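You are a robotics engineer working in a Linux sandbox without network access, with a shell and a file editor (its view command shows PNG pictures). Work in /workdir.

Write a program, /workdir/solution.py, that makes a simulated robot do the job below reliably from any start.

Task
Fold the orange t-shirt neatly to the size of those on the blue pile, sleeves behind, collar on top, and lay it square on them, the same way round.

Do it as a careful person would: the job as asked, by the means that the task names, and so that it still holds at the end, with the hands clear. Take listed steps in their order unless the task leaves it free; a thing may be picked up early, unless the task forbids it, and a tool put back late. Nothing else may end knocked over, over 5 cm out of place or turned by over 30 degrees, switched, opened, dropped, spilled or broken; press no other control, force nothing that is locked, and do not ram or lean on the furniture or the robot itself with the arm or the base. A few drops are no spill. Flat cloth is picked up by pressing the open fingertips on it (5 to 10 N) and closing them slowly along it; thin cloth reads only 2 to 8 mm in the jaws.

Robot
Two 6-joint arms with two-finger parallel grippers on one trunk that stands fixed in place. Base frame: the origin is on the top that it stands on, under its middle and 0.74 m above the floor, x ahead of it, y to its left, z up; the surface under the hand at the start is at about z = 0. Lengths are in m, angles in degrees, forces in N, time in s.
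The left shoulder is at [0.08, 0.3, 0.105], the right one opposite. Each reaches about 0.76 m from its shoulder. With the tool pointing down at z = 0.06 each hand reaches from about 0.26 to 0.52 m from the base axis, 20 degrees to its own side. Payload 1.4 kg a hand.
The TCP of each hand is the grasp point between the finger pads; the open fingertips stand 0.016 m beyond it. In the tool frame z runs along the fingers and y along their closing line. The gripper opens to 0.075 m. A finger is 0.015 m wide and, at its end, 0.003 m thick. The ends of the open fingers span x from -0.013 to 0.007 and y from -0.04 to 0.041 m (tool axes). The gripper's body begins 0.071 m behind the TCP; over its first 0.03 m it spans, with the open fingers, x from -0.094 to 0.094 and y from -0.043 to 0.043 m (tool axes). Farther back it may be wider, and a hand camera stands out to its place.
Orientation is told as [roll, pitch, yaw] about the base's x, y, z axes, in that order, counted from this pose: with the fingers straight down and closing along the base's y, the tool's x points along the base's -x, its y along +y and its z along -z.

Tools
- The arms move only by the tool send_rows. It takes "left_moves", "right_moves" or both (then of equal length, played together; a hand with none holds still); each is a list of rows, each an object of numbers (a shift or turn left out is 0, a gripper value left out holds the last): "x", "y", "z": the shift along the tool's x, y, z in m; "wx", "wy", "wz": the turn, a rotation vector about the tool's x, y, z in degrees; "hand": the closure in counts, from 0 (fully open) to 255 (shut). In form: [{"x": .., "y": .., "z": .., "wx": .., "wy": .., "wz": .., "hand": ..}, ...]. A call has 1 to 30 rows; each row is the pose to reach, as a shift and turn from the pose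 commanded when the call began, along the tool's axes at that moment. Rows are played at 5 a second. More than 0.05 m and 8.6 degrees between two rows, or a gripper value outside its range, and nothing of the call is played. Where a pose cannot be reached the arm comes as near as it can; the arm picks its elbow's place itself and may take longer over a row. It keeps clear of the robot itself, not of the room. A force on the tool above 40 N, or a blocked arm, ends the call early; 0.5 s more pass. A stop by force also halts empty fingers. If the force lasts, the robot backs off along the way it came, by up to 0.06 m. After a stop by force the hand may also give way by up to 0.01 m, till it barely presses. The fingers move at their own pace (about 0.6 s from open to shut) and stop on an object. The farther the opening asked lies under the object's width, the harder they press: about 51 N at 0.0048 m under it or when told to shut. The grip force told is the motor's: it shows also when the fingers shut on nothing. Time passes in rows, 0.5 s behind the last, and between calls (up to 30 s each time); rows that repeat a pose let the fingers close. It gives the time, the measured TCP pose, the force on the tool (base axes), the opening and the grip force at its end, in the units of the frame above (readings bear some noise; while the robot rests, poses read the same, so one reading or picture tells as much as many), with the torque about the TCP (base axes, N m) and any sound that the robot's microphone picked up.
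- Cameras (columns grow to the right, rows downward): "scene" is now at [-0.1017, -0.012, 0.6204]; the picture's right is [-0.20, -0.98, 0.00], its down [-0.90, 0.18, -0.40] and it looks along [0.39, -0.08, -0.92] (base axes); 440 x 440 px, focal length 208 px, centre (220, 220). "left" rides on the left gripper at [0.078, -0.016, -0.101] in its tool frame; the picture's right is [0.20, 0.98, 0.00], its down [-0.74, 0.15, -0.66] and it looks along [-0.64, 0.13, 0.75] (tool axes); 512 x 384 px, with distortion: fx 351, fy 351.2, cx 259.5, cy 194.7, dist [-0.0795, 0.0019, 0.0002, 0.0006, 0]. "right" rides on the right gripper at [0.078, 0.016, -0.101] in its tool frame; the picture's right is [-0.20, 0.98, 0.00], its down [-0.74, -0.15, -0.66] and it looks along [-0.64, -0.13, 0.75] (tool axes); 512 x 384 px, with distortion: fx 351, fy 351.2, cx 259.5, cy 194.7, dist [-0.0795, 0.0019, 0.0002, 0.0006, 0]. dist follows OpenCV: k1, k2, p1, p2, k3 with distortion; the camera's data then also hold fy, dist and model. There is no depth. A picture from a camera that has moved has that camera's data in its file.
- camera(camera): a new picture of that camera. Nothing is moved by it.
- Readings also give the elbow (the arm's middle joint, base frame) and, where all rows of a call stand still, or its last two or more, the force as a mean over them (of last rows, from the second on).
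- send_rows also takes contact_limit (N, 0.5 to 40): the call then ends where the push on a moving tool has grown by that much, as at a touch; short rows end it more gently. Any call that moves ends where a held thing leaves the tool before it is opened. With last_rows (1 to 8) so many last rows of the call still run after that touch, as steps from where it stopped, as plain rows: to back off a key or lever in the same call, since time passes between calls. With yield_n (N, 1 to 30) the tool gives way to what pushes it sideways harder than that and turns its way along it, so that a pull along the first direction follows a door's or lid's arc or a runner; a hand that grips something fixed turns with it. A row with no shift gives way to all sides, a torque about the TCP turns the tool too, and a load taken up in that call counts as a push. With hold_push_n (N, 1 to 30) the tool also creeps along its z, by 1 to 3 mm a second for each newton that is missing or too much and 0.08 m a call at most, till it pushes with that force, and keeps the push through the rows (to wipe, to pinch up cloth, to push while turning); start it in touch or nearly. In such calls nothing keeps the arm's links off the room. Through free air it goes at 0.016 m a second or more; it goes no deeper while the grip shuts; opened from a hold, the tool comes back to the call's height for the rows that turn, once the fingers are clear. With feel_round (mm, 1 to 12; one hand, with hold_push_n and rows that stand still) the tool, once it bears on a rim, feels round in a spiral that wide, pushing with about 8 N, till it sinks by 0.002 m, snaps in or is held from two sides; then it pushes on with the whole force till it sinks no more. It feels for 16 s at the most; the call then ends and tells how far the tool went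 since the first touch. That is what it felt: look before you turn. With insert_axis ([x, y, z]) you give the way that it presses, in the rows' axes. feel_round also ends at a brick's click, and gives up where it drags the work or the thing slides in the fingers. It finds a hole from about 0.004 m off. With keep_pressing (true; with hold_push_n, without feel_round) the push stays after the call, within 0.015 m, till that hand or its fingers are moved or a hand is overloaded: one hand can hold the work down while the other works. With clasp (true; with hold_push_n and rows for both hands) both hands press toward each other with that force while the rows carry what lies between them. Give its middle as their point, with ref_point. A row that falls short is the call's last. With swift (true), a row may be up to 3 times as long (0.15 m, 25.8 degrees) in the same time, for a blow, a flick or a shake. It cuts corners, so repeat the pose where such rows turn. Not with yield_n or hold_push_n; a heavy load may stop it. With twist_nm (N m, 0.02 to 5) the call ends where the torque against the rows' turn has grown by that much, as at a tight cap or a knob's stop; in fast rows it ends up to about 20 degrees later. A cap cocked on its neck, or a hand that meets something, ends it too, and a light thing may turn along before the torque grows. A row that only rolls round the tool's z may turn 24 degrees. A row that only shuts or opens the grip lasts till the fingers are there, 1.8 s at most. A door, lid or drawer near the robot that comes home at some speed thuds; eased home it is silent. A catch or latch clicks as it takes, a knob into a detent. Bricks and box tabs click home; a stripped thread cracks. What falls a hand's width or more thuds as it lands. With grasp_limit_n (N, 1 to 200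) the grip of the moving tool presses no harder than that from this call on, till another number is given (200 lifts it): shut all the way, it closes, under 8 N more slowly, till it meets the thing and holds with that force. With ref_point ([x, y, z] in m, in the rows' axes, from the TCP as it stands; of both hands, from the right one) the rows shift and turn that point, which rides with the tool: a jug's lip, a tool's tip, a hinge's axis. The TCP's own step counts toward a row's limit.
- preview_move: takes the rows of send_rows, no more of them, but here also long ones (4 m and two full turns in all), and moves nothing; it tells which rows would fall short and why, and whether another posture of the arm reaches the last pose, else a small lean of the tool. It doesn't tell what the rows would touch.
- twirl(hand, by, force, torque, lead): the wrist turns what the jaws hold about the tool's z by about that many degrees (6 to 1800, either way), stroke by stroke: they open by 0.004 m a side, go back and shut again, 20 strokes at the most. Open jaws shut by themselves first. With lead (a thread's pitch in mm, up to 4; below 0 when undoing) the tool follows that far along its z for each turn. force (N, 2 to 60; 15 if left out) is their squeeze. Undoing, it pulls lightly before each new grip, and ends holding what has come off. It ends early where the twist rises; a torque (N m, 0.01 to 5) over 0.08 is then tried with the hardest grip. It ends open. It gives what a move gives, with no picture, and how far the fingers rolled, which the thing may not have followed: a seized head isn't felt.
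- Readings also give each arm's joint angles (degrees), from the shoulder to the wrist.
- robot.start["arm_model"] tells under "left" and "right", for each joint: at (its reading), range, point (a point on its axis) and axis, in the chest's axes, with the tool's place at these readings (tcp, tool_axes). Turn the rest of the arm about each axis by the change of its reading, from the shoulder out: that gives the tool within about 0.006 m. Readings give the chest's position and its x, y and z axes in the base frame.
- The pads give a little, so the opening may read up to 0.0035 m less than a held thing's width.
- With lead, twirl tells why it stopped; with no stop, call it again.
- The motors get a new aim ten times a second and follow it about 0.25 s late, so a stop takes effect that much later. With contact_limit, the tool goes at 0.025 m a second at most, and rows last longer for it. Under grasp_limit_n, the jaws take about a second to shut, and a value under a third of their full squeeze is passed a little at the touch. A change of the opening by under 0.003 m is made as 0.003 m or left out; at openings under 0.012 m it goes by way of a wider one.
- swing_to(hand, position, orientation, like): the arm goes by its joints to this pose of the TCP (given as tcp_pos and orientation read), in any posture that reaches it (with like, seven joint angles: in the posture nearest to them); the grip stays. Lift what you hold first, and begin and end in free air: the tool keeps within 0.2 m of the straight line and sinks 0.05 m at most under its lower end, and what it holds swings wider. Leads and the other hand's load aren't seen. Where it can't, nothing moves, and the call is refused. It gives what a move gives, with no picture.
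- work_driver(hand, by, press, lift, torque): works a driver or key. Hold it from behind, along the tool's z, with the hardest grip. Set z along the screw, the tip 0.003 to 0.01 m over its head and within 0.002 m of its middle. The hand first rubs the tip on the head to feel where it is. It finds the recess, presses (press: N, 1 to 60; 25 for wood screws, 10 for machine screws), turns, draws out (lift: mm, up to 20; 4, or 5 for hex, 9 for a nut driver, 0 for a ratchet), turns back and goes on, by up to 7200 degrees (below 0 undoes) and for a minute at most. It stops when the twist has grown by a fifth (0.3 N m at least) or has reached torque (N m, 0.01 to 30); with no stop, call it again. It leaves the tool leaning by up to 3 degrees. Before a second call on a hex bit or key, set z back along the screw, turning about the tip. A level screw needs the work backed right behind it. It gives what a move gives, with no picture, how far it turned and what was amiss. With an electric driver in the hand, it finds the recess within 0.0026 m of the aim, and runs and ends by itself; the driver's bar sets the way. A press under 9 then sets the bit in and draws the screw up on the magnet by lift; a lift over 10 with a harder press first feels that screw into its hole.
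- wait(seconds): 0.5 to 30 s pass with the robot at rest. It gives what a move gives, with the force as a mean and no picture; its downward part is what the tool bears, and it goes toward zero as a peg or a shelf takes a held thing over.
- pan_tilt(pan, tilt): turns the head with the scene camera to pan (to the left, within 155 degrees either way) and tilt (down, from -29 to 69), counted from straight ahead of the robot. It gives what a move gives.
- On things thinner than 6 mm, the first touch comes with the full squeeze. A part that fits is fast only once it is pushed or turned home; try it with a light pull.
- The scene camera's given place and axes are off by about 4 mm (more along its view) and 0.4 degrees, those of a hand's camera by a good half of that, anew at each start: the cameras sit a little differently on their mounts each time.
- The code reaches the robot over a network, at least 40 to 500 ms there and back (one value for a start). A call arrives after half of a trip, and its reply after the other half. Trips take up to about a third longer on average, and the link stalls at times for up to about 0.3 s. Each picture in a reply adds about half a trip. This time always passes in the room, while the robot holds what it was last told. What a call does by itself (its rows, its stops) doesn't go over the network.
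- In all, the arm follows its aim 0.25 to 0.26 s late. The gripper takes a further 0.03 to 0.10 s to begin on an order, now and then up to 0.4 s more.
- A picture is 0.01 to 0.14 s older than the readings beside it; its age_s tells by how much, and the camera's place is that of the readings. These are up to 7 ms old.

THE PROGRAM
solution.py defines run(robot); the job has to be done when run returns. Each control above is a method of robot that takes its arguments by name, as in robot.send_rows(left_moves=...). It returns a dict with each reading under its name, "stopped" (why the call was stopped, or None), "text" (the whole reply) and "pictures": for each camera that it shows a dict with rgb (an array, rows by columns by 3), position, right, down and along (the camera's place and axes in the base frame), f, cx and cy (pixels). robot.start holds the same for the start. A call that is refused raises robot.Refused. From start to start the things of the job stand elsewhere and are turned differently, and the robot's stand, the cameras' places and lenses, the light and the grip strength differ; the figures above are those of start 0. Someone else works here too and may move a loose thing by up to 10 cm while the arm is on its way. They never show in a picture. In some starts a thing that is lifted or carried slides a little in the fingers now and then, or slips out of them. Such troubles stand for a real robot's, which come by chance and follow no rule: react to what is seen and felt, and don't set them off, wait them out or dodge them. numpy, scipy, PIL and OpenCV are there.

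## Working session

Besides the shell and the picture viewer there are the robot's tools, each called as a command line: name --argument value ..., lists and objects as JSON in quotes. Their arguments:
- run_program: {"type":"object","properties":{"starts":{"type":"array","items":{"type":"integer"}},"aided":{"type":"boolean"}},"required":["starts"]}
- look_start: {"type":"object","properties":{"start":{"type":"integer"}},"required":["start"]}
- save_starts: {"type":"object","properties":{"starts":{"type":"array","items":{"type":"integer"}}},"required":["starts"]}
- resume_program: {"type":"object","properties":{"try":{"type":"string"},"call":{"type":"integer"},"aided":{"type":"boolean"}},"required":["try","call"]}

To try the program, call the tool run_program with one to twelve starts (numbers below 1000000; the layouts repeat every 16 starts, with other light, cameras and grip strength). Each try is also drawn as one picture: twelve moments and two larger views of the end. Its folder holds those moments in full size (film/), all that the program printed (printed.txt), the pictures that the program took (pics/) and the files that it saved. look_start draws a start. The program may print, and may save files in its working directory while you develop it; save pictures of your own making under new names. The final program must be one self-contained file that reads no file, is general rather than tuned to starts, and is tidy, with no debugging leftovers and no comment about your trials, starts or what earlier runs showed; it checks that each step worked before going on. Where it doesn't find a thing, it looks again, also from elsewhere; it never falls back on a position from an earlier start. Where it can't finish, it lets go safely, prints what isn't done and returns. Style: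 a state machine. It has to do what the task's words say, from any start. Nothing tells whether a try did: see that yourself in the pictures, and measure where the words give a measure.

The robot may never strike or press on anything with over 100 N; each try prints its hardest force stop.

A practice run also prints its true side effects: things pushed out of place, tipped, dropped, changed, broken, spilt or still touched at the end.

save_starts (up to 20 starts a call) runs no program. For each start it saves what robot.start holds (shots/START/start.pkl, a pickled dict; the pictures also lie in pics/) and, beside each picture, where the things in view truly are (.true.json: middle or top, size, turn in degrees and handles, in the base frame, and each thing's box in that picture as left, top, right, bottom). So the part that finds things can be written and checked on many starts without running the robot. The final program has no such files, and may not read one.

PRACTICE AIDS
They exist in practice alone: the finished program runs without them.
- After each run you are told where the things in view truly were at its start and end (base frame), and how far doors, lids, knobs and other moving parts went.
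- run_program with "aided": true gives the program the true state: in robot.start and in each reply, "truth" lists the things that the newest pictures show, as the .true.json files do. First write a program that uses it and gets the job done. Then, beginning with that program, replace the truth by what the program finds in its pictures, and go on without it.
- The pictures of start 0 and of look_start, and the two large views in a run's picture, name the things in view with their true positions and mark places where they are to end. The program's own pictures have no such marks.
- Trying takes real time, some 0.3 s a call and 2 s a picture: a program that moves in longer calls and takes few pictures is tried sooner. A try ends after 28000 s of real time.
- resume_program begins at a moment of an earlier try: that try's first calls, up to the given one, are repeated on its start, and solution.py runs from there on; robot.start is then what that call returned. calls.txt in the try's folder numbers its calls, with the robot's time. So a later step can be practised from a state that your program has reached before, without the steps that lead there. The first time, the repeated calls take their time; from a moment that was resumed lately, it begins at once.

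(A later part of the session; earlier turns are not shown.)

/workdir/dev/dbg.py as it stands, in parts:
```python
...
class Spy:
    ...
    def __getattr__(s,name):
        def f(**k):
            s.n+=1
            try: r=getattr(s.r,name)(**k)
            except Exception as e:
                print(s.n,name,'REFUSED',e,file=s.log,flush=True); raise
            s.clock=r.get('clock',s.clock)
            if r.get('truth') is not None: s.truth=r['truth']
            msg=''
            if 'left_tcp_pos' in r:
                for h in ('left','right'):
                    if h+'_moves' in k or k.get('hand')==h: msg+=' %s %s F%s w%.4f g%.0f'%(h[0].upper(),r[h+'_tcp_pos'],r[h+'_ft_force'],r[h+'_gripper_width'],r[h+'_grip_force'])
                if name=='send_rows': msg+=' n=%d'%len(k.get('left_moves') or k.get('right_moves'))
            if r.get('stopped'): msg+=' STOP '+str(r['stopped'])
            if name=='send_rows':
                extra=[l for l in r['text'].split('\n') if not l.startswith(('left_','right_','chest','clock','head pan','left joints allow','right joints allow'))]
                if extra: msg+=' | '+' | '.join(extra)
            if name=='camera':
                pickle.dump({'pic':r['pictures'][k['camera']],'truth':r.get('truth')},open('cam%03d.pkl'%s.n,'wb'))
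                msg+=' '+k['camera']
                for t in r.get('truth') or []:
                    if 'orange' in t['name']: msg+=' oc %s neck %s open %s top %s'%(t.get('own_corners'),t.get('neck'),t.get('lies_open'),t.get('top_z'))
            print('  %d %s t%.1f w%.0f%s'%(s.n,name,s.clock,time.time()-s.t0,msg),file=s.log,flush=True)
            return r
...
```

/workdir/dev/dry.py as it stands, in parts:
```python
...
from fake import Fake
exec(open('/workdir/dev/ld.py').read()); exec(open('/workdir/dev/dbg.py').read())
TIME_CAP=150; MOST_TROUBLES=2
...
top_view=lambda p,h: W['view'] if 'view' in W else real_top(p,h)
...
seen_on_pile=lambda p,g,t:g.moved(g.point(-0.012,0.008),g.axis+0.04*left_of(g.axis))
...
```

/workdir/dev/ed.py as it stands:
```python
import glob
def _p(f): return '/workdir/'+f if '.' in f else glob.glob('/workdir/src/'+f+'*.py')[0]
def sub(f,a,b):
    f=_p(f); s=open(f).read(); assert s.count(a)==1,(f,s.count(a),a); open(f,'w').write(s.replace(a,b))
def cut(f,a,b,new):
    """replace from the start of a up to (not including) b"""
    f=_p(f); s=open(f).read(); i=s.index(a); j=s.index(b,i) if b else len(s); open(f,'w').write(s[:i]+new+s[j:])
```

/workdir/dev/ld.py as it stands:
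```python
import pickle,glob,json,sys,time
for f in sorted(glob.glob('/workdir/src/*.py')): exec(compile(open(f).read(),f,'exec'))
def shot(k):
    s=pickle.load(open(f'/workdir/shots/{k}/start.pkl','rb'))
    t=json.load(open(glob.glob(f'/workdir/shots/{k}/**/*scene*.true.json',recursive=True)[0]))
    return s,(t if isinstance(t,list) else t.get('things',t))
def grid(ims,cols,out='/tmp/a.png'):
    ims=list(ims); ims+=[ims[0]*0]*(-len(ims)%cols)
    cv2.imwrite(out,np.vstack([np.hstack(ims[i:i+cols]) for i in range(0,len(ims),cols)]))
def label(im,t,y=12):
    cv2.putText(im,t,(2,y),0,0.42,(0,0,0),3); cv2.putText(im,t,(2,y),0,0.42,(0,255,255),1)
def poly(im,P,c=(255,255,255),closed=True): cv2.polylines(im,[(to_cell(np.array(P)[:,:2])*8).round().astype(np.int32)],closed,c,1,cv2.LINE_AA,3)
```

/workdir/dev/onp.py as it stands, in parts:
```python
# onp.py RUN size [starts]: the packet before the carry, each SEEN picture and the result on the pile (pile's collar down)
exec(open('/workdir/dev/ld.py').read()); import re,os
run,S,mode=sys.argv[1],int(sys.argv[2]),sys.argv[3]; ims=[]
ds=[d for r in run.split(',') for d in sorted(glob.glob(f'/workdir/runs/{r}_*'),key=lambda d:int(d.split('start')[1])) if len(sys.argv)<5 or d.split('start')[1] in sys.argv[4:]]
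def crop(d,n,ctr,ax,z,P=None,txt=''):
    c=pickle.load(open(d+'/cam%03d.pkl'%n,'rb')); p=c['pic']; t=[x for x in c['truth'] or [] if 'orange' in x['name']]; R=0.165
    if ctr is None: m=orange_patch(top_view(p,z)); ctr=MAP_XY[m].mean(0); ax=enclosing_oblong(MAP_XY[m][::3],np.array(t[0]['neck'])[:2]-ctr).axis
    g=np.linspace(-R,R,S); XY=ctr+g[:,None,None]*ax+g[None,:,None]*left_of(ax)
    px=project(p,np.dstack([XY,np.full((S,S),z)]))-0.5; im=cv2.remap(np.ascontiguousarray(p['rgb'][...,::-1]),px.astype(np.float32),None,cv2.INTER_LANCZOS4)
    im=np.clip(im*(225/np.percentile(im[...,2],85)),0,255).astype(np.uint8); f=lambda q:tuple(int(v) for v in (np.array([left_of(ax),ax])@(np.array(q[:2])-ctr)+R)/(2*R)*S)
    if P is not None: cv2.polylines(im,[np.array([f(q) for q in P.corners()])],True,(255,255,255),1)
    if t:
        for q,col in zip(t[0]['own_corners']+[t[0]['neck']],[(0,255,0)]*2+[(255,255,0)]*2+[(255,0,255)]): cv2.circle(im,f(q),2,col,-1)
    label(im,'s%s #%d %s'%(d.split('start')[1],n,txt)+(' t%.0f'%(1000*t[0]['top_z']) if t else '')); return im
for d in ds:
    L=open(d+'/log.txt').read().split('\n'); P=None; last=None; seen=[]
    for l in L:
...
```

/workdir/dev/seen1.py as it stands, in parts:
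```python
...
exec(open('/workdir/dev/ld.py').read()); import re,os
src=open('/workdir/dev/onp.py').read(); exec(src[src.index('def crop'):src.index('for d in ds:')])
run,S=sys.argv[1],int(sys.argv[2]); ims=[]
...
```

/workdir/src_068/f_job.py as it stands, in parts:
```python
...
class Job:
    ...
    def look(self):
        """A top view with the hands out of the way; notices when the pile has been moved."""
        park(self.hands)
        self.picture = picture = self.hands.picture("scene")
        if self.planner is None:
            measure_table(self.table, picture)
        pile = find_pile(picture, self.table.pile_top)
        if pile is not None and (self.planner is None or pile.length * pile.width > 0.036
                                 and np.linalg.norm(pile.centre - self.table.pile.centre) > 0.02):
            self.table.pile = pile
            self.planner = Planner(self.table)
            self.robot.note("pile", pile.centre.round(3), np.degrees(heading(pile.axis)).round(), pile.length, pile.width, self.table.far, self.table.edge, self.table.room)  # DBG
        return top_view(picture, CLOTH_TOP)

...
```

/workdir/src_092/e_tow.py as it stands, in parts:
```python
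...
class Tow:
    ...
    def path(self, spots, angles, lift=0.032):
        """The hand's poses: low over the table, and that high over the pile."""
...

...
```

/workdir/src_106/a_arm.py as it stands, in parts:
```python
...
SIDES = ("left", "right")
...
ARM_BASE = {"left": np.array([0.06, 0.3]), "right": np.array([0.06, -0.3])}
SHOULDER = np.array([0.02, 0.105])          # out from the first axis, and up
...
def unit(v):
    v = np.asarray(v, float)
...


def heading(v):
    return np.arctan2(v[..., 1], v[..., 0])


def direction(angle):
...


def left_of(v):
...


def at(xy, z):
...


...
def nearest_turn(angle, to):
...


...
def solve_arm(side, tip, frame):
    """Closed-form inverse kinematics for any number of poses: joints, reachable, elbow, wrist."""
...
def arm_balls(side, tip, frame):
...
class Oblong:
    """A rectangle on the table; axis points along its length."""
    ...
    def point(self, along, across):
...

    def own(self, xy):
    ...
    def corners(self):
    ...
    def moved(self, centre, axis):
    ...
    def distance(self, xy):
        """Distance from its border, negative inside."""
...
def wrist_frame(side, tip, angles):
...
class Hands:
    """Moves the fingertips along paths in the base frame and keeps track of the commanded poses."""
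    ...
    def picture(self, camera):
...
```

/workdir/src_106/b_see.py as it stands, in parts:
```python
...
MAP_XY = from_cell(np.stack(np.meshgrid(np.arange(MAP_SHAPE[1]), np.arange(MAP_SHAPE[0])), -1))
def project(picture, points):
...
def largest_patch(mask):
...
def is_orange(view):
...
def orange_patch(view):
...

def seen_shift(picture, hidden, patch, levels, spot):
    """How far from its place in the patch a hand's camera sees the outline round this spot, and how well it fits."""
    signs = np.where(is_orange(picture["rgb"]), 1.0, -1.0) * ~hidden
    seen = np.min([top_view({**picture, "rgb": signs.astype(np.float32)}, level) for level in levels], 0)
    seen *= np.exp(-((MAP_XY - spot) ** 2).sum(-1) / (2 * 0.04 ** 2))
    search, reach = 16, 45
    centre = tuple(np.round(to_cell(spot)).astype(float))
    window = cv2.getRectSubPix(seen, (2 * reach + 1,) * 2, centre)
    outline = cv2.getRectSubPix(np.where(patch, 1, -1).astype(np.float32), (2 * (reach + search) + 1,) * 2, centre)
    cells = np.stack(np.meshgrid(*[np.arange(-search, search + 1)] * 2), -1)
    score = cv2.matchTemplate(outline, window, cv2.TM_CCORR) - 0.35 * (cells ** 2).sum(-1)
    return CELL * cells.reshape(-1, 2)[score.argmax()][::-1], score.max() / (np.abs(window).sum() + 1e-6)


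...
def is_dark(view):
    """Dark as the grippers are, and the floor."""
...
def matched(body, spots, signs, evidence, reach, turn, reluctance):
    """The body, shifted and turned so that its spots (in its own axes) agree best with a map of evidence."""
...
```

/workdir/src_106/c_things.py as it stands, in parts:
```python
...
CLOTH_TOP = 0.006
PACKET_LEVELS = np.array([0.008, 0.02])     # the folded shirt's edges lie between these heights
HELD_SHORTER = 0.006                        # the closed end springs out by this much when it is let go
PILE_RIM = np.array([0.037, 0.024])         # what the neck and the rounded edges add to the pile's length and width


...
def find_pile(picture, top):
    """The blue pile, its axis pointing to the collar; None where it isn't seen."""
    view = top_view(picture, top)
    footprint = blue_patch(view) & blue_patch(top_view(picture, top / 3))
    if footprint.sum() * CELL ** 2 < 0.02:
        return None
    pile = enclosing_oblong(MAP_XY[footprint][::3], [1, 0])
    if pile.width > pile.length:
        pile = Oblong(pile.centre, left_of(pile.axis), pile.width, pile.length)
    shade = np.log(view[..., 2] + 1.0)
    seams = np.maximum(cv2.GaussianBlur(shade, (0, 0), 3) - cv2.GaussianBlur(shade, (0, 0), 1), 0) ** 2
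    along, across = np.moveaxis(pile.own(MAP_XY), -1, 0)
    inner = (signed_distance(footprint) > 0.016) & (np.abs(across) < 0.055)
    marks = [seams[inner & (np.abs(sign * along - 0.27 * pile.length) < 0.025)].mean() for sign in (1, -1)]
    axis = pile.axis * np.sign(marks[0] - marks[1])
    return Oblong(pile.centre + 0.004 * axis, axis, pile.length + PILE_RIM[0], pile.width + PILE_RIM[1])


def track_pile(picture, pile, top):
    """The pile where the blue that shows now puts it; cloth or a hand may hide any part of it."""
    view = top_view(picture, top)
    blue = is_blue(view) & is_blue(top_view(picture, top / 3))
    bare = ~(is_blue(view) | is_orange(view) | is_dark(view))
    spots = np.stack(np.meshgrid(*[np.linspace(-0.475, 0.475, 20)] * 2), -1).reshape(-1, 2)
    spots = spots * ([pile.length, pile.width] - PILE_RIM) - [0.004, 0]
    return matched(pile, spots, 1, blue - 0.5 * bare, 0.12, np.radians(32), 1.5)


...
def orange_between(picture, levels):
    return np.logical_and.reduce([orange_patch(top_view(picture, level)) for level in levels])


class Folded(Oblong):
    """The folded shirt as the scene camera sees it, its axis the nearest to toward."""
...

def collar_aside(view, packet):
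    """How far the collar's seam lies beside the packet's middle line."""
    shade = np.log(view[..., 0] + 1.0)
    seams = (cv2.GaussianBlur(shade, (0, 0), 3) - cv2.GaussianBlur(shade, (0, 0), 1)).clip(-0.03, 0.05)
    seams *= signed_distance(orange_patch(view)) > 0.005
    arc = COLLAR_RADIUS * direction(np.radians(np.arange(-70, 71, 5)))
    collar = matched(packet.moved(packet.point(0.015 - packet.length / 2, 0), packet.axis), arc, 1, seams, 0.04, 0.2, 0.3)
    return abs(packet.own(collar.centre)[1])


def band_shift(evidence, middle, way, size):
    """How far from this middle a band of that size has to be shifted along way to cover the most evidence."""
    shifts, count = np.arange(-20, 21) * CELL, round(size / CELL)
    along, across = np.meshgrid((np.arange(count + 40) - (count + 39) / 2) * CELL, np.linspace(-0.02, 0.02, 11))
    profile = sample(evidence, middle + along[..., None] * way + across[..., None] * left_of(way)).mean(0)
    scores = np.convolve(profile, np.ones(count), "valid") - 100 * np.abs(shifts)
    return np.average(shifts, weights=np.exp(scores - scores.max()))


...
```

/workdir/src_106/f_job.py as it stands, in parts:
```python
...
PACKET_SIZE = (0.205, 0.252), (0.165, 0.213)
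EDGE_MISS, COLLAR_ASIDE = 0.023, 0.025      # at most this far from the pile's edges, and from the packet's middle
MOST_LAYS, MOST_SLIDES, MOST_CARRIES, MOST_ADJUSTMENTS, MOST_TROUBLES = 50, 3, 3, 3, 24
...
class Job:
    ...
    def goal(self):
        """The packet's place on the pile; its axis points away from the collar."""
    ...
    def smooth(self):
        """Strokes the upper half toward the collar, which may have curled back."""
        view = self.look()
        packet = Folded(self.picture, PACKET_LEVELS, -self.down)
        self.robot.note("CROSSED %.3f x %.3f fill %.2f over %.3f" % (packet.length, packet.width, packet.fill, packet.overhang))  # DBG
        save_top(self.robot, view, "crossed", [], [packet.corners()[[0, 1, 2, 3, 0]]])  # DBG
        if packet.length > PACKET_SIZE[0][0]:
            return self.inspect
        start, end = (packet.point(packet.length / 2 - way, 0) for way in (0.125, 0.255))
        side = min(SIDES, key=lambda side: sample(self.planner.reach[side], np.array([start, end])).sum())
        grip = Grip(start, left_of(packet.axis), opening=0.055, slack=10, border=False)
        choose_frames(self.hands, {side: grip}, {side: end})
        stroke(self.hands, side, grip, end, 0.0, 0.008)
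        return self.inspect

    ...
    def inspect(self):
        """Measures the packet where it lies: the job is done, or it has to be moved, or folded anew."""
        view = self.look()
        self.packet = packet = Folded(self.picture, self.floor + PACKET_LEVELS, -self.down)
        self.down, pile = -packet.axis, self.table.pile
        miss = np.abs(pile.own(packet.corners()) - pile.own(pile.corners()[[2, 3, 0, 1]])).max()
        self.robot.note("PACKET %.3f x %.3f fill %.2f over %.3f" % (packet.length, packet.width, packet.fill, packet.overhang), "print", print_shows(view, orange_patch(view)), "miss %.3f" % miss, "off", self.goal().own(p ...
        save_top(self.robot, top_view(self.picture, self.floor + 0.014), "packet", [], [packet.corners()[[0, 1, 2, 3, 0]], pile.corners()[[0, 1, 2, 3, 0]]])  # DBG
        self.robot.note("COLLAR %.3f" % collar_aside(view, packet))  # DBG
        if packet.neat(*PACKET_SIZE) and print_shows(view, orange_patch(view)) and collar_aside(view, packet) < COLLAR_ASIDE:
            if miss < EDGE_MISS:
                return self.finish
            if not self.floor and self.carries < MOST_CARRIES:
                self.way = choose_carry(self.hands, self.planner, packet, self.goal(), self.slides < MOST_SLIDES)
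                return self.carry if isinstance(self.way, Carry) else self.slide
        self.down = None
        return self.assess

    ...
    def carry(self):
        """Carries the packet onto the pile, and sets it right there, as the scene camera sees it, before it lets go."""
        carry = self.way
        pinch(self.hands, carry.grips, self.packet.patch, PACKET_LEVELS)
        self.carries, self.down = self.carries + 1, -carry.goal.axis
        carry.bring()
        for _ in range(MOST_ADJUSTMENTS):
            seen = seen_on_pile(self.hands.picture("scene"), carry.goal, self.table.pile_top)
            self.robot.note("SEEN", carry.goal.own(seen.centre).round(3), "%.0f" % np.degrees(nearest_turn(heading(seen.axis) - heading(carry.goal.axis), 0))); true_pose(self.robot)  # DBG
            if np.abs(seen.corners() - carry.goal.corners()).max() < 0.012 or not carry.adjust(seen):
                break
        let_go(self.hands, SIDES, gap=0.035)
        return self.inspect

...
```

```bash
cd /workdir; sed -n 40,70p dev/dry.py; cat dev/fake.py; cat > /tmp/e.py <<'E'
exec(open('/workdir/dev/ed.py').read())
sub('c_things','''PACKET_LEVELS = np.array([0.008, 0.02])     # the folded shirt's edges lie between these heights
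HELD_SHORTER = 0.006                        # the closed end springs out by this much when it is let go
PILE_RIM = np.array([0.037, 0.024])         # what the neck and the rounded edges add to the pile's length and width
''','''PACKET_LEVELS = np.array([0.008, 0.022])    # the folded shirt's edges lie between these heights; the collar at the lower one
NECK_TIPS = 0.008                           # they stand out of the rectangle that fits the rest
HELD_SHORTER = 0.012                        # the closed end springs out by this much when it is let go
PILE_SIZE = np.array([0.229, 0.189])
PILE_RIM = np.array([0.037, 0.024])         # the neck and the rounded edges make up this much of that size
''')
sub('c_things','''    return Oblong(pile.centre + 0.004 * axis, axis, pile.length + PILE_RIM[0], pile.width + PILE_RIM[1])''','''    return Oblong(pile.centre + 0.004 * axis, axis, *PILE_SIZE)''')
sub('c_things','''spots * ([pile.length, pile.width] - PILE_RIM)''','''spots * (PILE_SIZE - PILE_RIM)''')
sub('c_things','''    return np.logical_and.reduce([orange_patch(top_view(picture, level)) for level in levels])
''','''    """What shows as the shirt at all of these heights, without its blur into the dark."""
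    views = [top_view(picture, level) for level in levels]
    patch = np.logical_and.reduce([orange_patch(view) for view in views])
    red = np.min([view[..., 0] for view in views], 0)
    return ndimage.binary_fill_holes(largest_patch(patch & (red > 0.5 * red[patch].sum() / (patch.sum() + 1))))
''')
sub('c_things','''def collar_aside(view, packet):''','''def edge_levels(packet):
    """Maps of the least and the greatest height of the packet's edges."""
    thick = np.clip((packet.own(MAP_XY)[..., 0] + packet.length / 2 - 0.025) / 0.025, 0, 1)
    return PACKET_LEVELS[0] + thick * (PACKET_LEVELS - PACKET_LEVELS[0])[:, None, None]


def find_packet(picture, floor, toward):
    """The shirt after its last fold; the axis points to the closed end."""
    packet = Folded(picture, floor + edge_levels(Folded(picture, floor + PACKET_LEVELS, toward)), toward)
    packet.centre, packet.length = packet.point(-NECK_TIPS / 2, 0), packet.length + NECK_TIPS
    return packet


def collar_aside(view, packet):''')
sub('c_things',"packet.point(0.015 - packet.length / 2, 0)","packet.point(0.02 - packet.length / 2, 0)")
cut('c_things','def band_shift(',None,'''def seen_on_pile(picture, hidden, goal, top):
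    """Where the packet lies that should be at this goal, as far as the arms let its edges be seen."""
    levels = top + edge_levels(goal)
    covered = is_dark(top_view(picture, levels.mean(0))) | (top_view({**picture, "rgb": hidden}, levels.mean(0)) > 0)
    evidence = np.where(np.logical_and(*(is_orange(top_view(picture, level)) for level in levels)), 1, covered - 1)
    body = Oblong(((NECK_TIPS - HELD_SHORTER) / 2, 0), (1, 0), goal.length - NECK_TIPS - HELD_SHORTER, goal.width)
    spots = np.stack(np.meshgrid(*[np.arange(-0.14, 0.141, 0.005)] * 2), -1).reshape(-1, 2)
    spots = spots[np.abs(body.distance(spots)) < 0.02]
    return matched(goal, spots, -np.clip(body.distance(spots) / 0.005, -1, 1), evidence, 0.045, 0.3, 3)
''')
sub('b_see','''def seen_shift(''','''def arm_pixels(picture, hands):
    """Where the arms, whose links are pale, cover the scene camera's picture."""
    covered = np.zeros(picture["rgb"].shape[:2], np.uint8)
    for side in SIDES:
        _, wrist, elbow = arm_balls(side, *hands.measured(side))[9:12]
        for ball in np.vstack([np.linspace(at(ARM_BASE[side], SHOULDER[1]), elbow, 15), np.linspace(elbow, wrist, 15)]):
            radius = 0.06 * picture["f"] / ((ball - picture["position"]) @ picture["along"])
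            cv2.circle(covered, project(picture, ball).astype(int).tolist(), int(radius), 255, -1)
    return covered


def seen_shift(''')
sub('f_job','''packet = Folded(self.picture, PACKET_LEVELS, -self.down)''','''packet = find_packet(self.picture, 0.0, -self.down)''')
sub('f_job','''packet.length > PACKET_SIZE[0][0]:''','''packet.length > CURLED_LENGTH:''')
sub('f_job','''for way in (0.125, 0.255))''','''for way in (0.125, 0.255))''')
sub('f_job','''Folded(self.picture, self.floor + PACKET_LEVELS, -self.down)''','''find_packet(self.picture, self.floor, -self.down)''')
sub('f_job','''EDGE_MISS, COLLAR_ASIDE = 0.023, 0.025 ''','''CURLED_LENGTH = 0.215                       # a shorter packet may have its collar curled back
EDGE_MISS, COLLAR_ASIDE = 0.023, 0.03  ''')
sub('f_job','''            seen = seen_on_pile(self.hands.picture("scene"), carry.goal, self.table.pile_top)
''','''            picture = self.hands.picture("scene")
            seen = seen_on_pile(picture, arm_pixels(picture, self.hands), carry.goal, self.table.pile_top)
''')
sub('dev/dbg.py',"""pickle.dump({'pic':r['pictures'][k['camera']],'truth':r.get('truth')}""","""pickle.dump({'pic':r['pictures'][k['camera']],'truth':r.get('truth'),'read':{a:b for a,b in r.items() if a.startswith(('left_','right_'))}}""")
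E
python3 /tmp/e.py
cat > dev/t_seen.py <<'E'
# the in-hand estimate against the measure after letting go (last SEEN of each carry), and against the truth (all)
import sys,os; sys.path.insert(0,'/workdir/dev')
exec(open('/workdir/dev/ld.py').read()); import re
src=open('/workdir/dev/onp.py').read(); exec(src[src.index('def crop'):src.index('for d in ds:')])
class H:
    def __init__(s,tcp,goal): s.tcp,s.goal=tcp,goal
    def measured(s,side):
        tip=s.tcp[side]; best=None
        a=np.radians(np.stack(np.meshgrid(np.arange(-110,-20,5),np.arange(-30,31,10),[0]),-1).reshape(-1,3)); F=wrist_frame(side,np.broadcast_to(tip,a.shape),a)
        ok=solve_arm(side,tip,F)[1]; want=unit(at(-0.17*s.goal.axis,-1)); k=np.argmax(F[:,:,2]@want-9*~ok); return tip+0.016*F[k,:,2],F[k]
ims=[]; R=[]
for d in sorted(sum([glob.glob(f'/workdir/runs/{r}_*') for r in sys.argv[1].split(',')],[])):
    seen=None; tcp={}; size=None
    for l in open(d+'/log.txt').read().split('\n'):
        for s,m in zip(SIDES,(re.search(r' L \[(.*?)\]',l),re.search(r' R \[(.*?)\]',l))):
            if m: tcp[s]=np.array(eval(m[1]))
        m=re.match(r'#(\d+) t\d+ pile \[ *(\S+) +(\S+) *\] (\S+) (\S+) (\S+)',l)
        if m: v=list(map(float,m.groups())); pile=Oblong(v[1:3],direction(np.radians(v[3])),0.229,0.189)
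        load=lambda n:pickle.load(open(d+'/cam%03d.pkl'%n,'rb'))
        m=re.match(r'#(\d+) t\d+ CARRY 0 \[.*\] (\S+) z',l)
        if m: pk=find_packet(load(int(m[1]))['pic'],0,direction(np.radians(float(m[2])))); goal=pk.moved(pile.centre,-pile.axis); first=True
        m=re.match(r'#(\d+) t\d+ SEEN (.*)',l)
        if m:
            n=int(m[1]); c=load(n); p=c['pic']; h=H(tcp,goal)
            if 'read' in c: h=Hands.__new__(Hands); h.reading=c['read']
            hid=arm_pixels(p,h); seen=seen_on_pile(p,hid,goal,0.042); est=np.r_[1000*goal.own(seen.centre),np.degrees(nearest_turn(heading(seen.axis)-heading(goal.axis),0))]; old=m[2]
            if first:
                S=290; im=crop(d,n,pile.centre,pile.axis,0.056,seen,'%.0f %.0f %.0f'%tuple(est)); g=np.linspace(-.165,.165,S); XY=pile.centre+g[:,None,None]*pile.axis+g[None,:,None]*left_of(pile.axis)
                k=cv2.remap(hid,project(p,np.dstack([XY,np.full((S,S),0.056)])).astype(np.float32),None,cv2.INTER_NEAREST)>0; im[k,1]=im[k,1]//2+100; ims.append(im); first=False
        m=re.match(r'#(\d+) t\d+ PACKET',l)
        if m and seen is not None:
            q=find_packet(load(int(m[1]))['pic'],0.042,goal.axis); t=np.r_[1000*goal.own(q.centre),np.degrees(nearest_turn(heading(q.axis)-heading(goal.axis),0))]
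            miss=np.abs(pile.own(q.corners()) - pile.own(pile.corners()[[2, 3, 0, 1]])).max(); view=top_view(load(int(m[1]))['pic'],0.048)
            print(d[-12:],m[1],'est %4.0f %4.0f %4.0f'%tuple(est),'after %4.0f %4.0f %4.0f'%tuple(t),'| old',old,'| %.0f x %.0f -> %.0f x %.0f fill %.2f over %.0f miss %.0f collar %.0f'%(1000*goal.length,1000*goal.width,1000*q.length,1000*q.width,q.fill,1000*q.overhang,1000*miss,1000*collar_aside(view,q))); seen=None
            if miss<0.06: R.append(est-t)
print(np.mean(R,0).round(1),np.std(R,0).round(1)); grid(ims[:24],6)
E
python3 dev/t_seen.py 106,096,098
```

```text
    if sys._getframe(1).f_code.co_name=='carry': W.setdefault('p0',W['p']); W['trail']=W['job'].way._paths(W['job'].way._way()); show(W['job'].goal())
    elif gap>0.03 and len(sides)==2: a=-W['job'].down; show(Oblong((h.tip('left')+h.tip('right'))[:2]/2+0.0675*a,a,0.225,0.19))
    real_go(h,sides,gap)
let_go=go
def stroke(h,side,grip,end,turn,above):
    real_stroke(h,side,grip,end,turn,above); W.setdefault('p0',W['p'])
    if above<0: show(W['p'].moved(end,direction(heading(W['p'].axis)+turn/1.1))); W['p1']=W['p']
seen_on_pile=lambda p,g,t:g.moved(g.point(-0.012,0.008),g.axis+0.04*left_of(g.axis))
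real_cc=choose_crossing
def choose_crossing(h,p,s): W['strip']=s; return real_cc(h,p,s)
def one(a):
    st,h=(a.split(':')+['0'])[:2]; W.clear(); W["span"]=[0.25,0.34,0.45,0.5][(int(st)+int(h))%4]; W['h']=int(h)
    d=f'/tmp/fk_start{st}_{h}'; os.makedirs(d,exist_ok=True); os.chdir(d); os.system('rm -f *.jpg *.pkl')
    f=Fake(int(st)); t0=time.process_time(); out=sys.stdout; sys.stdout=open(os.devnull,'w'); run(f); sys.stdout=out
    L=open('log.txt').read().split('\n')
    print(a,'clock',round(f.r['clock']),'cpu %.0f'%(time.process_time()-t0),' '.join(g.split('_')[1] for g in sorted(glob.glob('t*.jpg')) if 'watch' not in g).replace('.jpg',''),'|',L[-2].split()[-1],'|',' '.join(' '.join(l.split()[2:]) for l in L if ' crossing' in l or ' CARRY' in l),*{'\n     '+' '.join(l.split()[2:]) for l in L if 'TROUBLE' in l or 'Error' in l},flush=True)
    im=np.full(MAP_SHAPE+(3,),60,np.uint8); T=W['job'].table
    poly(im,[[0,T.edge['left']],[T.far,T.edge['left']],[T.far,-T.edge['right']],[0,-T.edge['right']]],(120,120,120))
    for o in ROBOT_FEET: poly(im,o.corners(),(200,200,200))
    poly(im,T.pile.corners(),(255,100,0))
    if 'strip' in W: poly(im,W['strip'].corners(),(0,255,255))
    if 'p0' in W:
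        poly(im,W['p0'].corners(),(0,140,255))
        if 'p1' in W: poly(im,W['p1'].corners(),(0,255,0))
        if 'trail' in W:
            for a_,b_ in zip(*W['trail'].values()): poly(im,[a_[0],b_[0]],(150,150,250),False)
    im=cv2.resize(im[60:410,60:540],None,fx=0.9,fy=0.9,interpolation=cv2.INTER_AREA); label(im,a); return im
if __name__=='__main__':
    import multiprocessing as mp
    with mp.Pool(min(os.cpu_count(),8)) as p: grid(p.map(one,sys.argv[1:],1),4)
# dry run of solution.py against a robot that only follows rows and replays one picture
import sys,os,pickle,numpy as np,runpy
from scipy.spatial.transform import Rotation as Rot
class Fake:
    class Refused(Exception): pass
    def __init__(s,st,pics=None):
        s.start=pickle.load(open(f'/workdir/shots/{st}/start.pkl','rb')); s.r={k:v for k,v in s.start.items() if k!='pictures'}; s.r['text']=''; s.pics=pics
    def pan_tilt(s,**k): return dict(s.r)
    def wait(s,**k): return dict(s.r)
    def swing_to(s,hand,position,orientation): s.r[hand+'_tcp_pos']=position; s.r[hand+'_orientation']=orientation; return dict(s.r)
    def camera(s,camera):
        if s.pics and camera=='scene':
            d=pickle.load(open(s.pics.pop(0) if len(s.pics)>1 else s.pics[0],'rb')); return {'pictures':{camera:d['pic']},'truth':d['truth'],'stopped':None}
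        return {'pictures':{camera:s.start['pictures'][camera]},'stopped':None}
    def send_rows(s,swift=False,**k):
        R0=np.diag([-1.,1,-1]); sc=3 if swift else 1
        for h in ('left','right'):
            rows=k.get(h+'_moves')
            if not rows: continue
            assert len(rows)<=30
            lp=np.zeros(3); lr=Rot.identity()
            for r in rows:
                p=np.array([r[a] for a in 'xyz']); w=Rot.from_rotvec([r['w'+a] for a in 'xyz'],degrees=True)
                assert np.linalg.norm(p-lp)<=0.05*sc and np.degrees((w*lr.inv()).magnitude())<=8.6*sc,(p-lp,np.degrees((w*lr.inv()).magnitude()))
                lp,lr=p,w
            R=Rot.from_euler('xyz',s.r[h+'_orientation'],degrees=True).as_matrix()@R0
            s.r[h+'_tcp_pos']=list((np.array(s.r[h+'_tcp_pos'])+R@lp).round(5)); s.r[h+'_orientation']=list(Rot.from_matrix(R@lr.as_matrix()@R0).as_euler('xyz',degrees=True))
            s.r[h+'_tcp_pos']=[float(v) for v in s.r[h+'_tcp_pos']]
            s.r[h+'_gripper_width']=max(0.004,0.075*(1-rows[-1]['hand']/255)); s.r[h+'_grip_force']=50; n=len(rows)
        s.r['clock']+=0.2*n+0.7
        return dict(s.r)
if __name__=='__main__':
    for st in sys.argv[1:]:
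        os.makedirs(f'/tmp/fk_start{st}',exist_ok=True); os.chdir(f'/tmp/fk_start{st}')
        f=Fake(int(st)); runpy.run_path('/workdir/solution.py')['run'](f); print(st,'clock',round(f.r['clock']))
/096_start67 198 est    0    6   -3 after   -5    8   -2 | old [0.001 0.004] -2 | 227 x 203 -> 223 x 210 fill 0.97 over 7 miss 23 collar 2
/096_start67 209 est   -9    2   -1 after  -13    3    2 | old [-0.003 -0.   ] -2 | 240 x 225 -> 212 x 222 fill 0.96 over 15 miss 24 collar 2
/096_start70 152 est   -3    0    1 after   -6    2   -1 | old [-0.001  0.001] -2 | 225 x 194 -> 226 x 203 fill 0.98 over 11 miss 11 collar 6
/096_start73 256 est   -0    1    1 after   -1    3   -1 | old [0.001 0.002] 0 | 217 x 191 -> 209 x 201 fill 0.97 over 8 miss 13 collar 2
/096_start79 186 est   -1    3    1 after   -1    3    0 | old [0.    0.001] -1 | 228 x 205 -> 228 x 209 fill 0.97 over 5 miss 13 collar 5
/098_start84 230 est   -3    9    0 after  -14   -7   -1 | old [ 0.003 -0.004] 1 | 233 x 183 -> 229 x 201 fill 0.95 over 10 miss 16 collar 16
/098_start84 244 est    0    0    0 after  -18   21   -0 | old [-0.002 -0.003] 3 | 245 x 214 -> 206 x 262 fill 0.93 over 16 miss 59 collar 27
/098_start85 247 est   -0    1    1 after  -11    2    2 | old [-0.002  0.002] -2 | 224 x 195 -> 224 x 201 fill 0.96 over 9 miss 18 collar 2
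/098_start89 144 est   -0    3   -4 after    3    1   -2 | old [0.001 0.003] -3 | 223 x 180 -> 224 x 186 fill 0.95 over 7 miss 9 collar 9
/098_start90 156 est   -3   -0    0 after   -2   -0   -2 | old [-0.001  0.001] -2 | 227 x 187 -> 227 x 202 fill 0.97 over 8 miss 9 collar 18
/098_start94 109 est   -6    3   -2 after  -10   12   -5 | old [ 0.004 -0.001] 3 | 238 x 181 -> 230 x 206 fill 0.97 over 13 miss 30 collar 23
/098_start94 252 est   -6    0   -4 after  -12   26   -5 | old [ 0.004 -0.011] 3 | 248 x 192 -> 238 x 238 fill 0.92 over 18 miss 60 collar 15
106_start208 177 est   25   -2    1 after    4    8  -27 | old [-0.001 -0.001] -1 | 227 x 177 -> 214 x 191 fill 0.94 over 14 miss 67 collar 16
106_start209 147 est  -11   -2    2 after   -5   -2    3 | old [ 0.001 -0.003] 2 | 220 x 173 -> 234 x 175 fill 0.97 over 5 miss 16 collar 6
106_start209 291 est  -21   -1    1 after  -20    1    0 | old [-0.003  0.   ] 0 | 231 x 171 -> 245 x 182 fill 0.97 over 7 miss 28 collar 17
106_start211 163 est    1    1   -3 after   -1    0   -6 | old [0.002 0.003] 0 | 220 x 200 -> 217 x 206 fill 0.95 over 17 miss 19 collar 27
106_start212 124 est   -8    9    1 after  -11    0   -2 | old [-0.002 -0.004] 3 | 223 x 179 -> 213 x 201 fill 0.96 over 7 miss 23 collar 7
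106_start212 344 est   -8    8    2 after   -8   -7    1 | old [ 0.001 -0.002] -0 | 229 x 179 -> 223 x 191 fill 0.92 over 7 miss 13 collar 3
106_start214 221 est   -4   -2    0 after   -9   -3    4 | old [-0.003 -0.004] 2 | 234 x 183 -> 241 x 199 fill 0.96 over 11 miss 22 collar 4
106_start215 133 est    0    0    0 after    0  -10   16 | old [-0.001  0.001] -6 | 229 x 187 -> 225 x 200 fill 0.97 over 6 miss 44 collar 11
106_start215 393 est   -3    5   -4 after   -3   -5    9 | old [-0.     0.006] -9 | 230 x 183 -> 235 x 211 fill 0.95 over 11 miss 33 collar 7
106_start216 426 est    2  -12    1 after   -6    3   -2 | old [0.    0.002] -2 | 216 x 189 -> 211 x 221 fill 0.97 over 11 miss 23 collar 30
106_start219 133 est   -3   21   -6 after   -8  -27  -11 | old [0.009 0.018] -26 | 231 x 191 -> 228 x 142 fill 0.76 over 12 miss 73 collar 27
106_start219 351 est   -4  -13   -3 after   -1   28  -18 | old [-0.015 -0.029] 13 | 224 x 183 -> 218 x 251 fill 0.91 over 19 miss 86 collar 9
106_start220 110 est   -4   11    0 after  -10   -1    2 | old [ 0.002 -0.005] 3 | 224 x 189 -> 214 x 221 fill 0.93 over 12 miss 20 collar 18
106_start220 282 est  -29    0    7 after  -18    4    4 | old [-0.015 -0.009] -8 | 220 x 193 -> 214 x 203 fill 0.95 over 7 miss 32 collar 17
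106_start221 281 est   16   22    1 after   58    3  -27 | old [0.013 0.013] -14 | 223 x 182 -> 215 x 207 fill 0.91 over 14 miss 124 collar 23
106_start222 285 est    0    0    0 after    4   11   -7 | old [-0.011 -0.004] 4 | 228 x 171 -> 230 x 204 fill 0.94 over 10 miss 33 collar 6
106_start222 435 est   -4    2    3 after  -18   13   -5 | old [ 0.002 -0.003] -2 | 239 x 176 -> 224 x 218 fill 0.93 over 14 miss 38 collar 8
106_start223 200 est   -0    1    0 after    2    4    0 | old [0.001 0.004] -3 | 217 x 190 -> 215 x 198 fill 0.98 over 8 miss 10 collar 17
[ 2.6 -0.4 -0.2] [6.3 8.9 5.2]
```

```bash
cd /workdir; python3 dev/t_seen.py 106 >/dev/null
```

```text
(no output)
```

View /tmp/a.png

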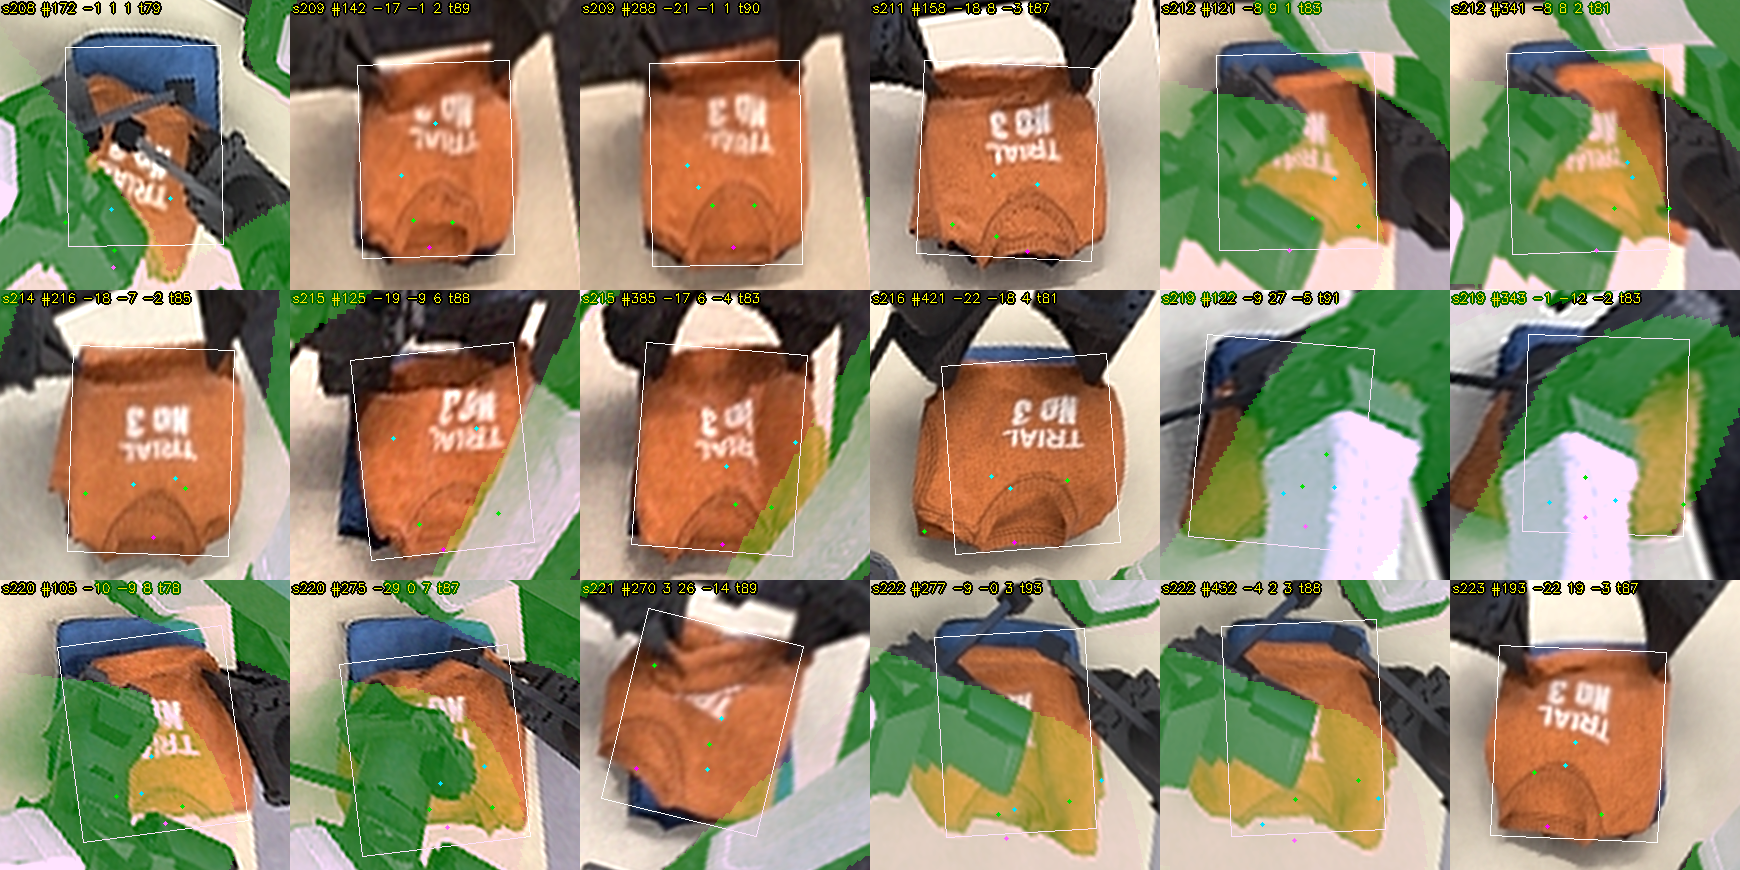

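```bash
cd /workdir; cat > /tmp/e.py <<'E'
exec(open('/workdir/dev/ed.py').read())
cut('b_see','def arm_pixels(','def seen_shift(','''def arm_pixels(picture, hands):
    """Where the arms, whose links are pale, cover the scene camera's picture."""
    covered = np.zeros(picture["rgb"].shape[:2], np.uint8)
    for side in SIDES:
        wrist, elbow = arm_balls(side, *hands.measured(side))[10:12]
        for ball in np.vstack([np.linspace(at(ARM_BASE[side], SHOULDER[1]), elbow, 15), np.linspace(elbow, wrist, 15)]):
            radius = 0.05 * picture["f"] / ((ball - picture["position"]) @ picture["along"])
            cv2.circle(covered, project(picture, ball).astype(int).tolist(), int(radius), 255, -1)
    return covered


''')
sub('c_things',"goal.length - NECK_TIPS - HELD_SHORTER, goal.width)","goal.length - NECK_TIPS - HELD_SHORTER, goal.width + CARRIED_WIDER)")
sub('c_things',"PILE_SIZE = ","CARRIED_WIDER = 0.015                       # and the flaps give by about this much on the way\nPILE_SIZE = ")
sub('c_things',"0.045, 0.3, 3)","0.045, 0.3, RELUCT)")
E
python3 /tmp/e.py; for r in 2 4 6; do sed -i "s/0.045, 0.3, [A-Z0-9]*)/0.045, 0.3, $r)/" src/c_things.py; python3 dev/t_seen.py 106,096,098 | cut -c1-58 > /tmp/o$r; done; paste /tmp/o2 <(cut -c18-36 /tmp/o4) <(cut -c18-36 /tmp/o6); tail -qn1 /tmp/o4 /tmp/o6;  sed -i "s/0.045, 0.3, [A-Z0-9]*)/0.045, 0.3, 4)/" src/c_things.py; python3 dev/t_seen.py 106 >/dev/null
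```

```text
/096_start67 198 est    0    7   -3 after   -5    8   -2 |	est    0    6   -2 	est    0    6   -2 
/096_start67 209 est  -10    8    1 after  -13    3    2 |	est   -9    7    0 	est   -7    5    0 
/096_start70 152 est   -3    2    2 after   -6    2   -1 |	est   -2    2    1 	est   -2    2    1 
/096_start73 256 est   -0    3    2 after   -1    3   -1 |	est   -0    1    0 	est    0    0    0 
/096_start79 186 est   -1    3    3 after   -1    3    0 |	est   -1    3    2 	est   -0    1    0 
/098_start84 230 est    4   15   -7 after  -14   -7   -1 |	est    0    0    0 	est    0    0    0 
/098_start84 244 est    0    2   -1 after  -18   21   -0 |	est    0    0   -1 	est    0    0    0 
/098_start85 247 est   -0    3    3 after  -11    2    2 |	est   -1    2    1 	est    0    0    0 
/098_start89 144 est   -0    3   -4 after    3    1   -2 |	est   -0    3   -3 	est   -0    1   -1 
/098_start90 156 est   -5    1   -1 after   -2   -0   -2 |	est   -3    1    0 	est   -3    1    0 
/098_start94 109 est   -5    6   -3 after  -10   12   -5 |	est   -4    4   -3 	est   -2    2   -2 
/098_start94 252 est   -7    5   -3 after  -12   26   -5 |	est   -2    1   -1 	est    0    0    0 
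106_start208 177 est   25    3    1 after    4    8  -27 |	est   21    2    2 	est    0    0    0 
106_start209 147 est  -13   -2    3 after   -5   -2    3 |	est    0    0    0 	est    0    0    0 
106_start209 291 est  -22    2    1 after  -20    1    0 |	est  -18    1    1 	est    0    0    0 
106_start211 163 est    2   -1   -7 after   -1    0   -6 |	est    1    0   -3 	est    1    0   -3 
106_start212 124 est  -11   12    1 after  -11    0   -2 |	est   -6    3    0 	est   -7    1    0 
106_start212 344 est  -10   13    1 after   -8   -7    1 |	est   -7    3    1 	est   -4    1    0 
106_start214 221 est   -4   -2    2 after   -9   -3    4 |	est   -1   -2    1 	est    0    0    0 
106_start215 133 est    0    0    0 after    0  -10   16 |	est    0    0    0 	est    0    0    0 
106_start215 393 est   -1    3   -1 after   -3   -5    9 |	est    0    1    0 	est    0    0    0 
106_start216 426 est   -0    3   -3 after   -6    3   -2 |	est    0    1   -1 	est    0    0    0 
106_start219 133 est   -2   17   -9 after   -8  -27  -11 |	est    0    0    0 	est    0    0    0 
106_start219 351 est   -2   -8   -3 after   -1   28  -18 |	est   -3   -6   -3 	est   -1   -2   -1 
106_start220 110 est   -5    7   -3 after  -10   -1    2 |	est   -3    4   -1 	est    0    0    0 
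106_start220 282 est  -33    8    8 after  -18    4    4 |	est  -26    6    6 	est  -11    3   -2 
106_start221 281 est   36   15  -21 after   58    3  -27 |	est   12   14   -1 	est    7   11    0 
106_start222 285 est   -1    3   -5 after    4   11   -7 |	est    0    0    0 	est    0    0    0 
106_start222 435 est  -15   -1   -4 after  -18   13   -5 |	est    0    0    0 	est    0    0    0 
106_start223 200 est    1    3    1 after    2    4    0 |	est    1    3    1 	est    1    3    1 
[ 1.9  1.8 -0.8] [6.8 8.8 4.4]	[6.2 6.9 4.5]	[6.4 6.7 4.6]
[ 4.  -0.3 -0.2] [6.2 6.9 4.5]
[ 5.9 -1.2 -0.5] [6.4 6.7 4.6]
```

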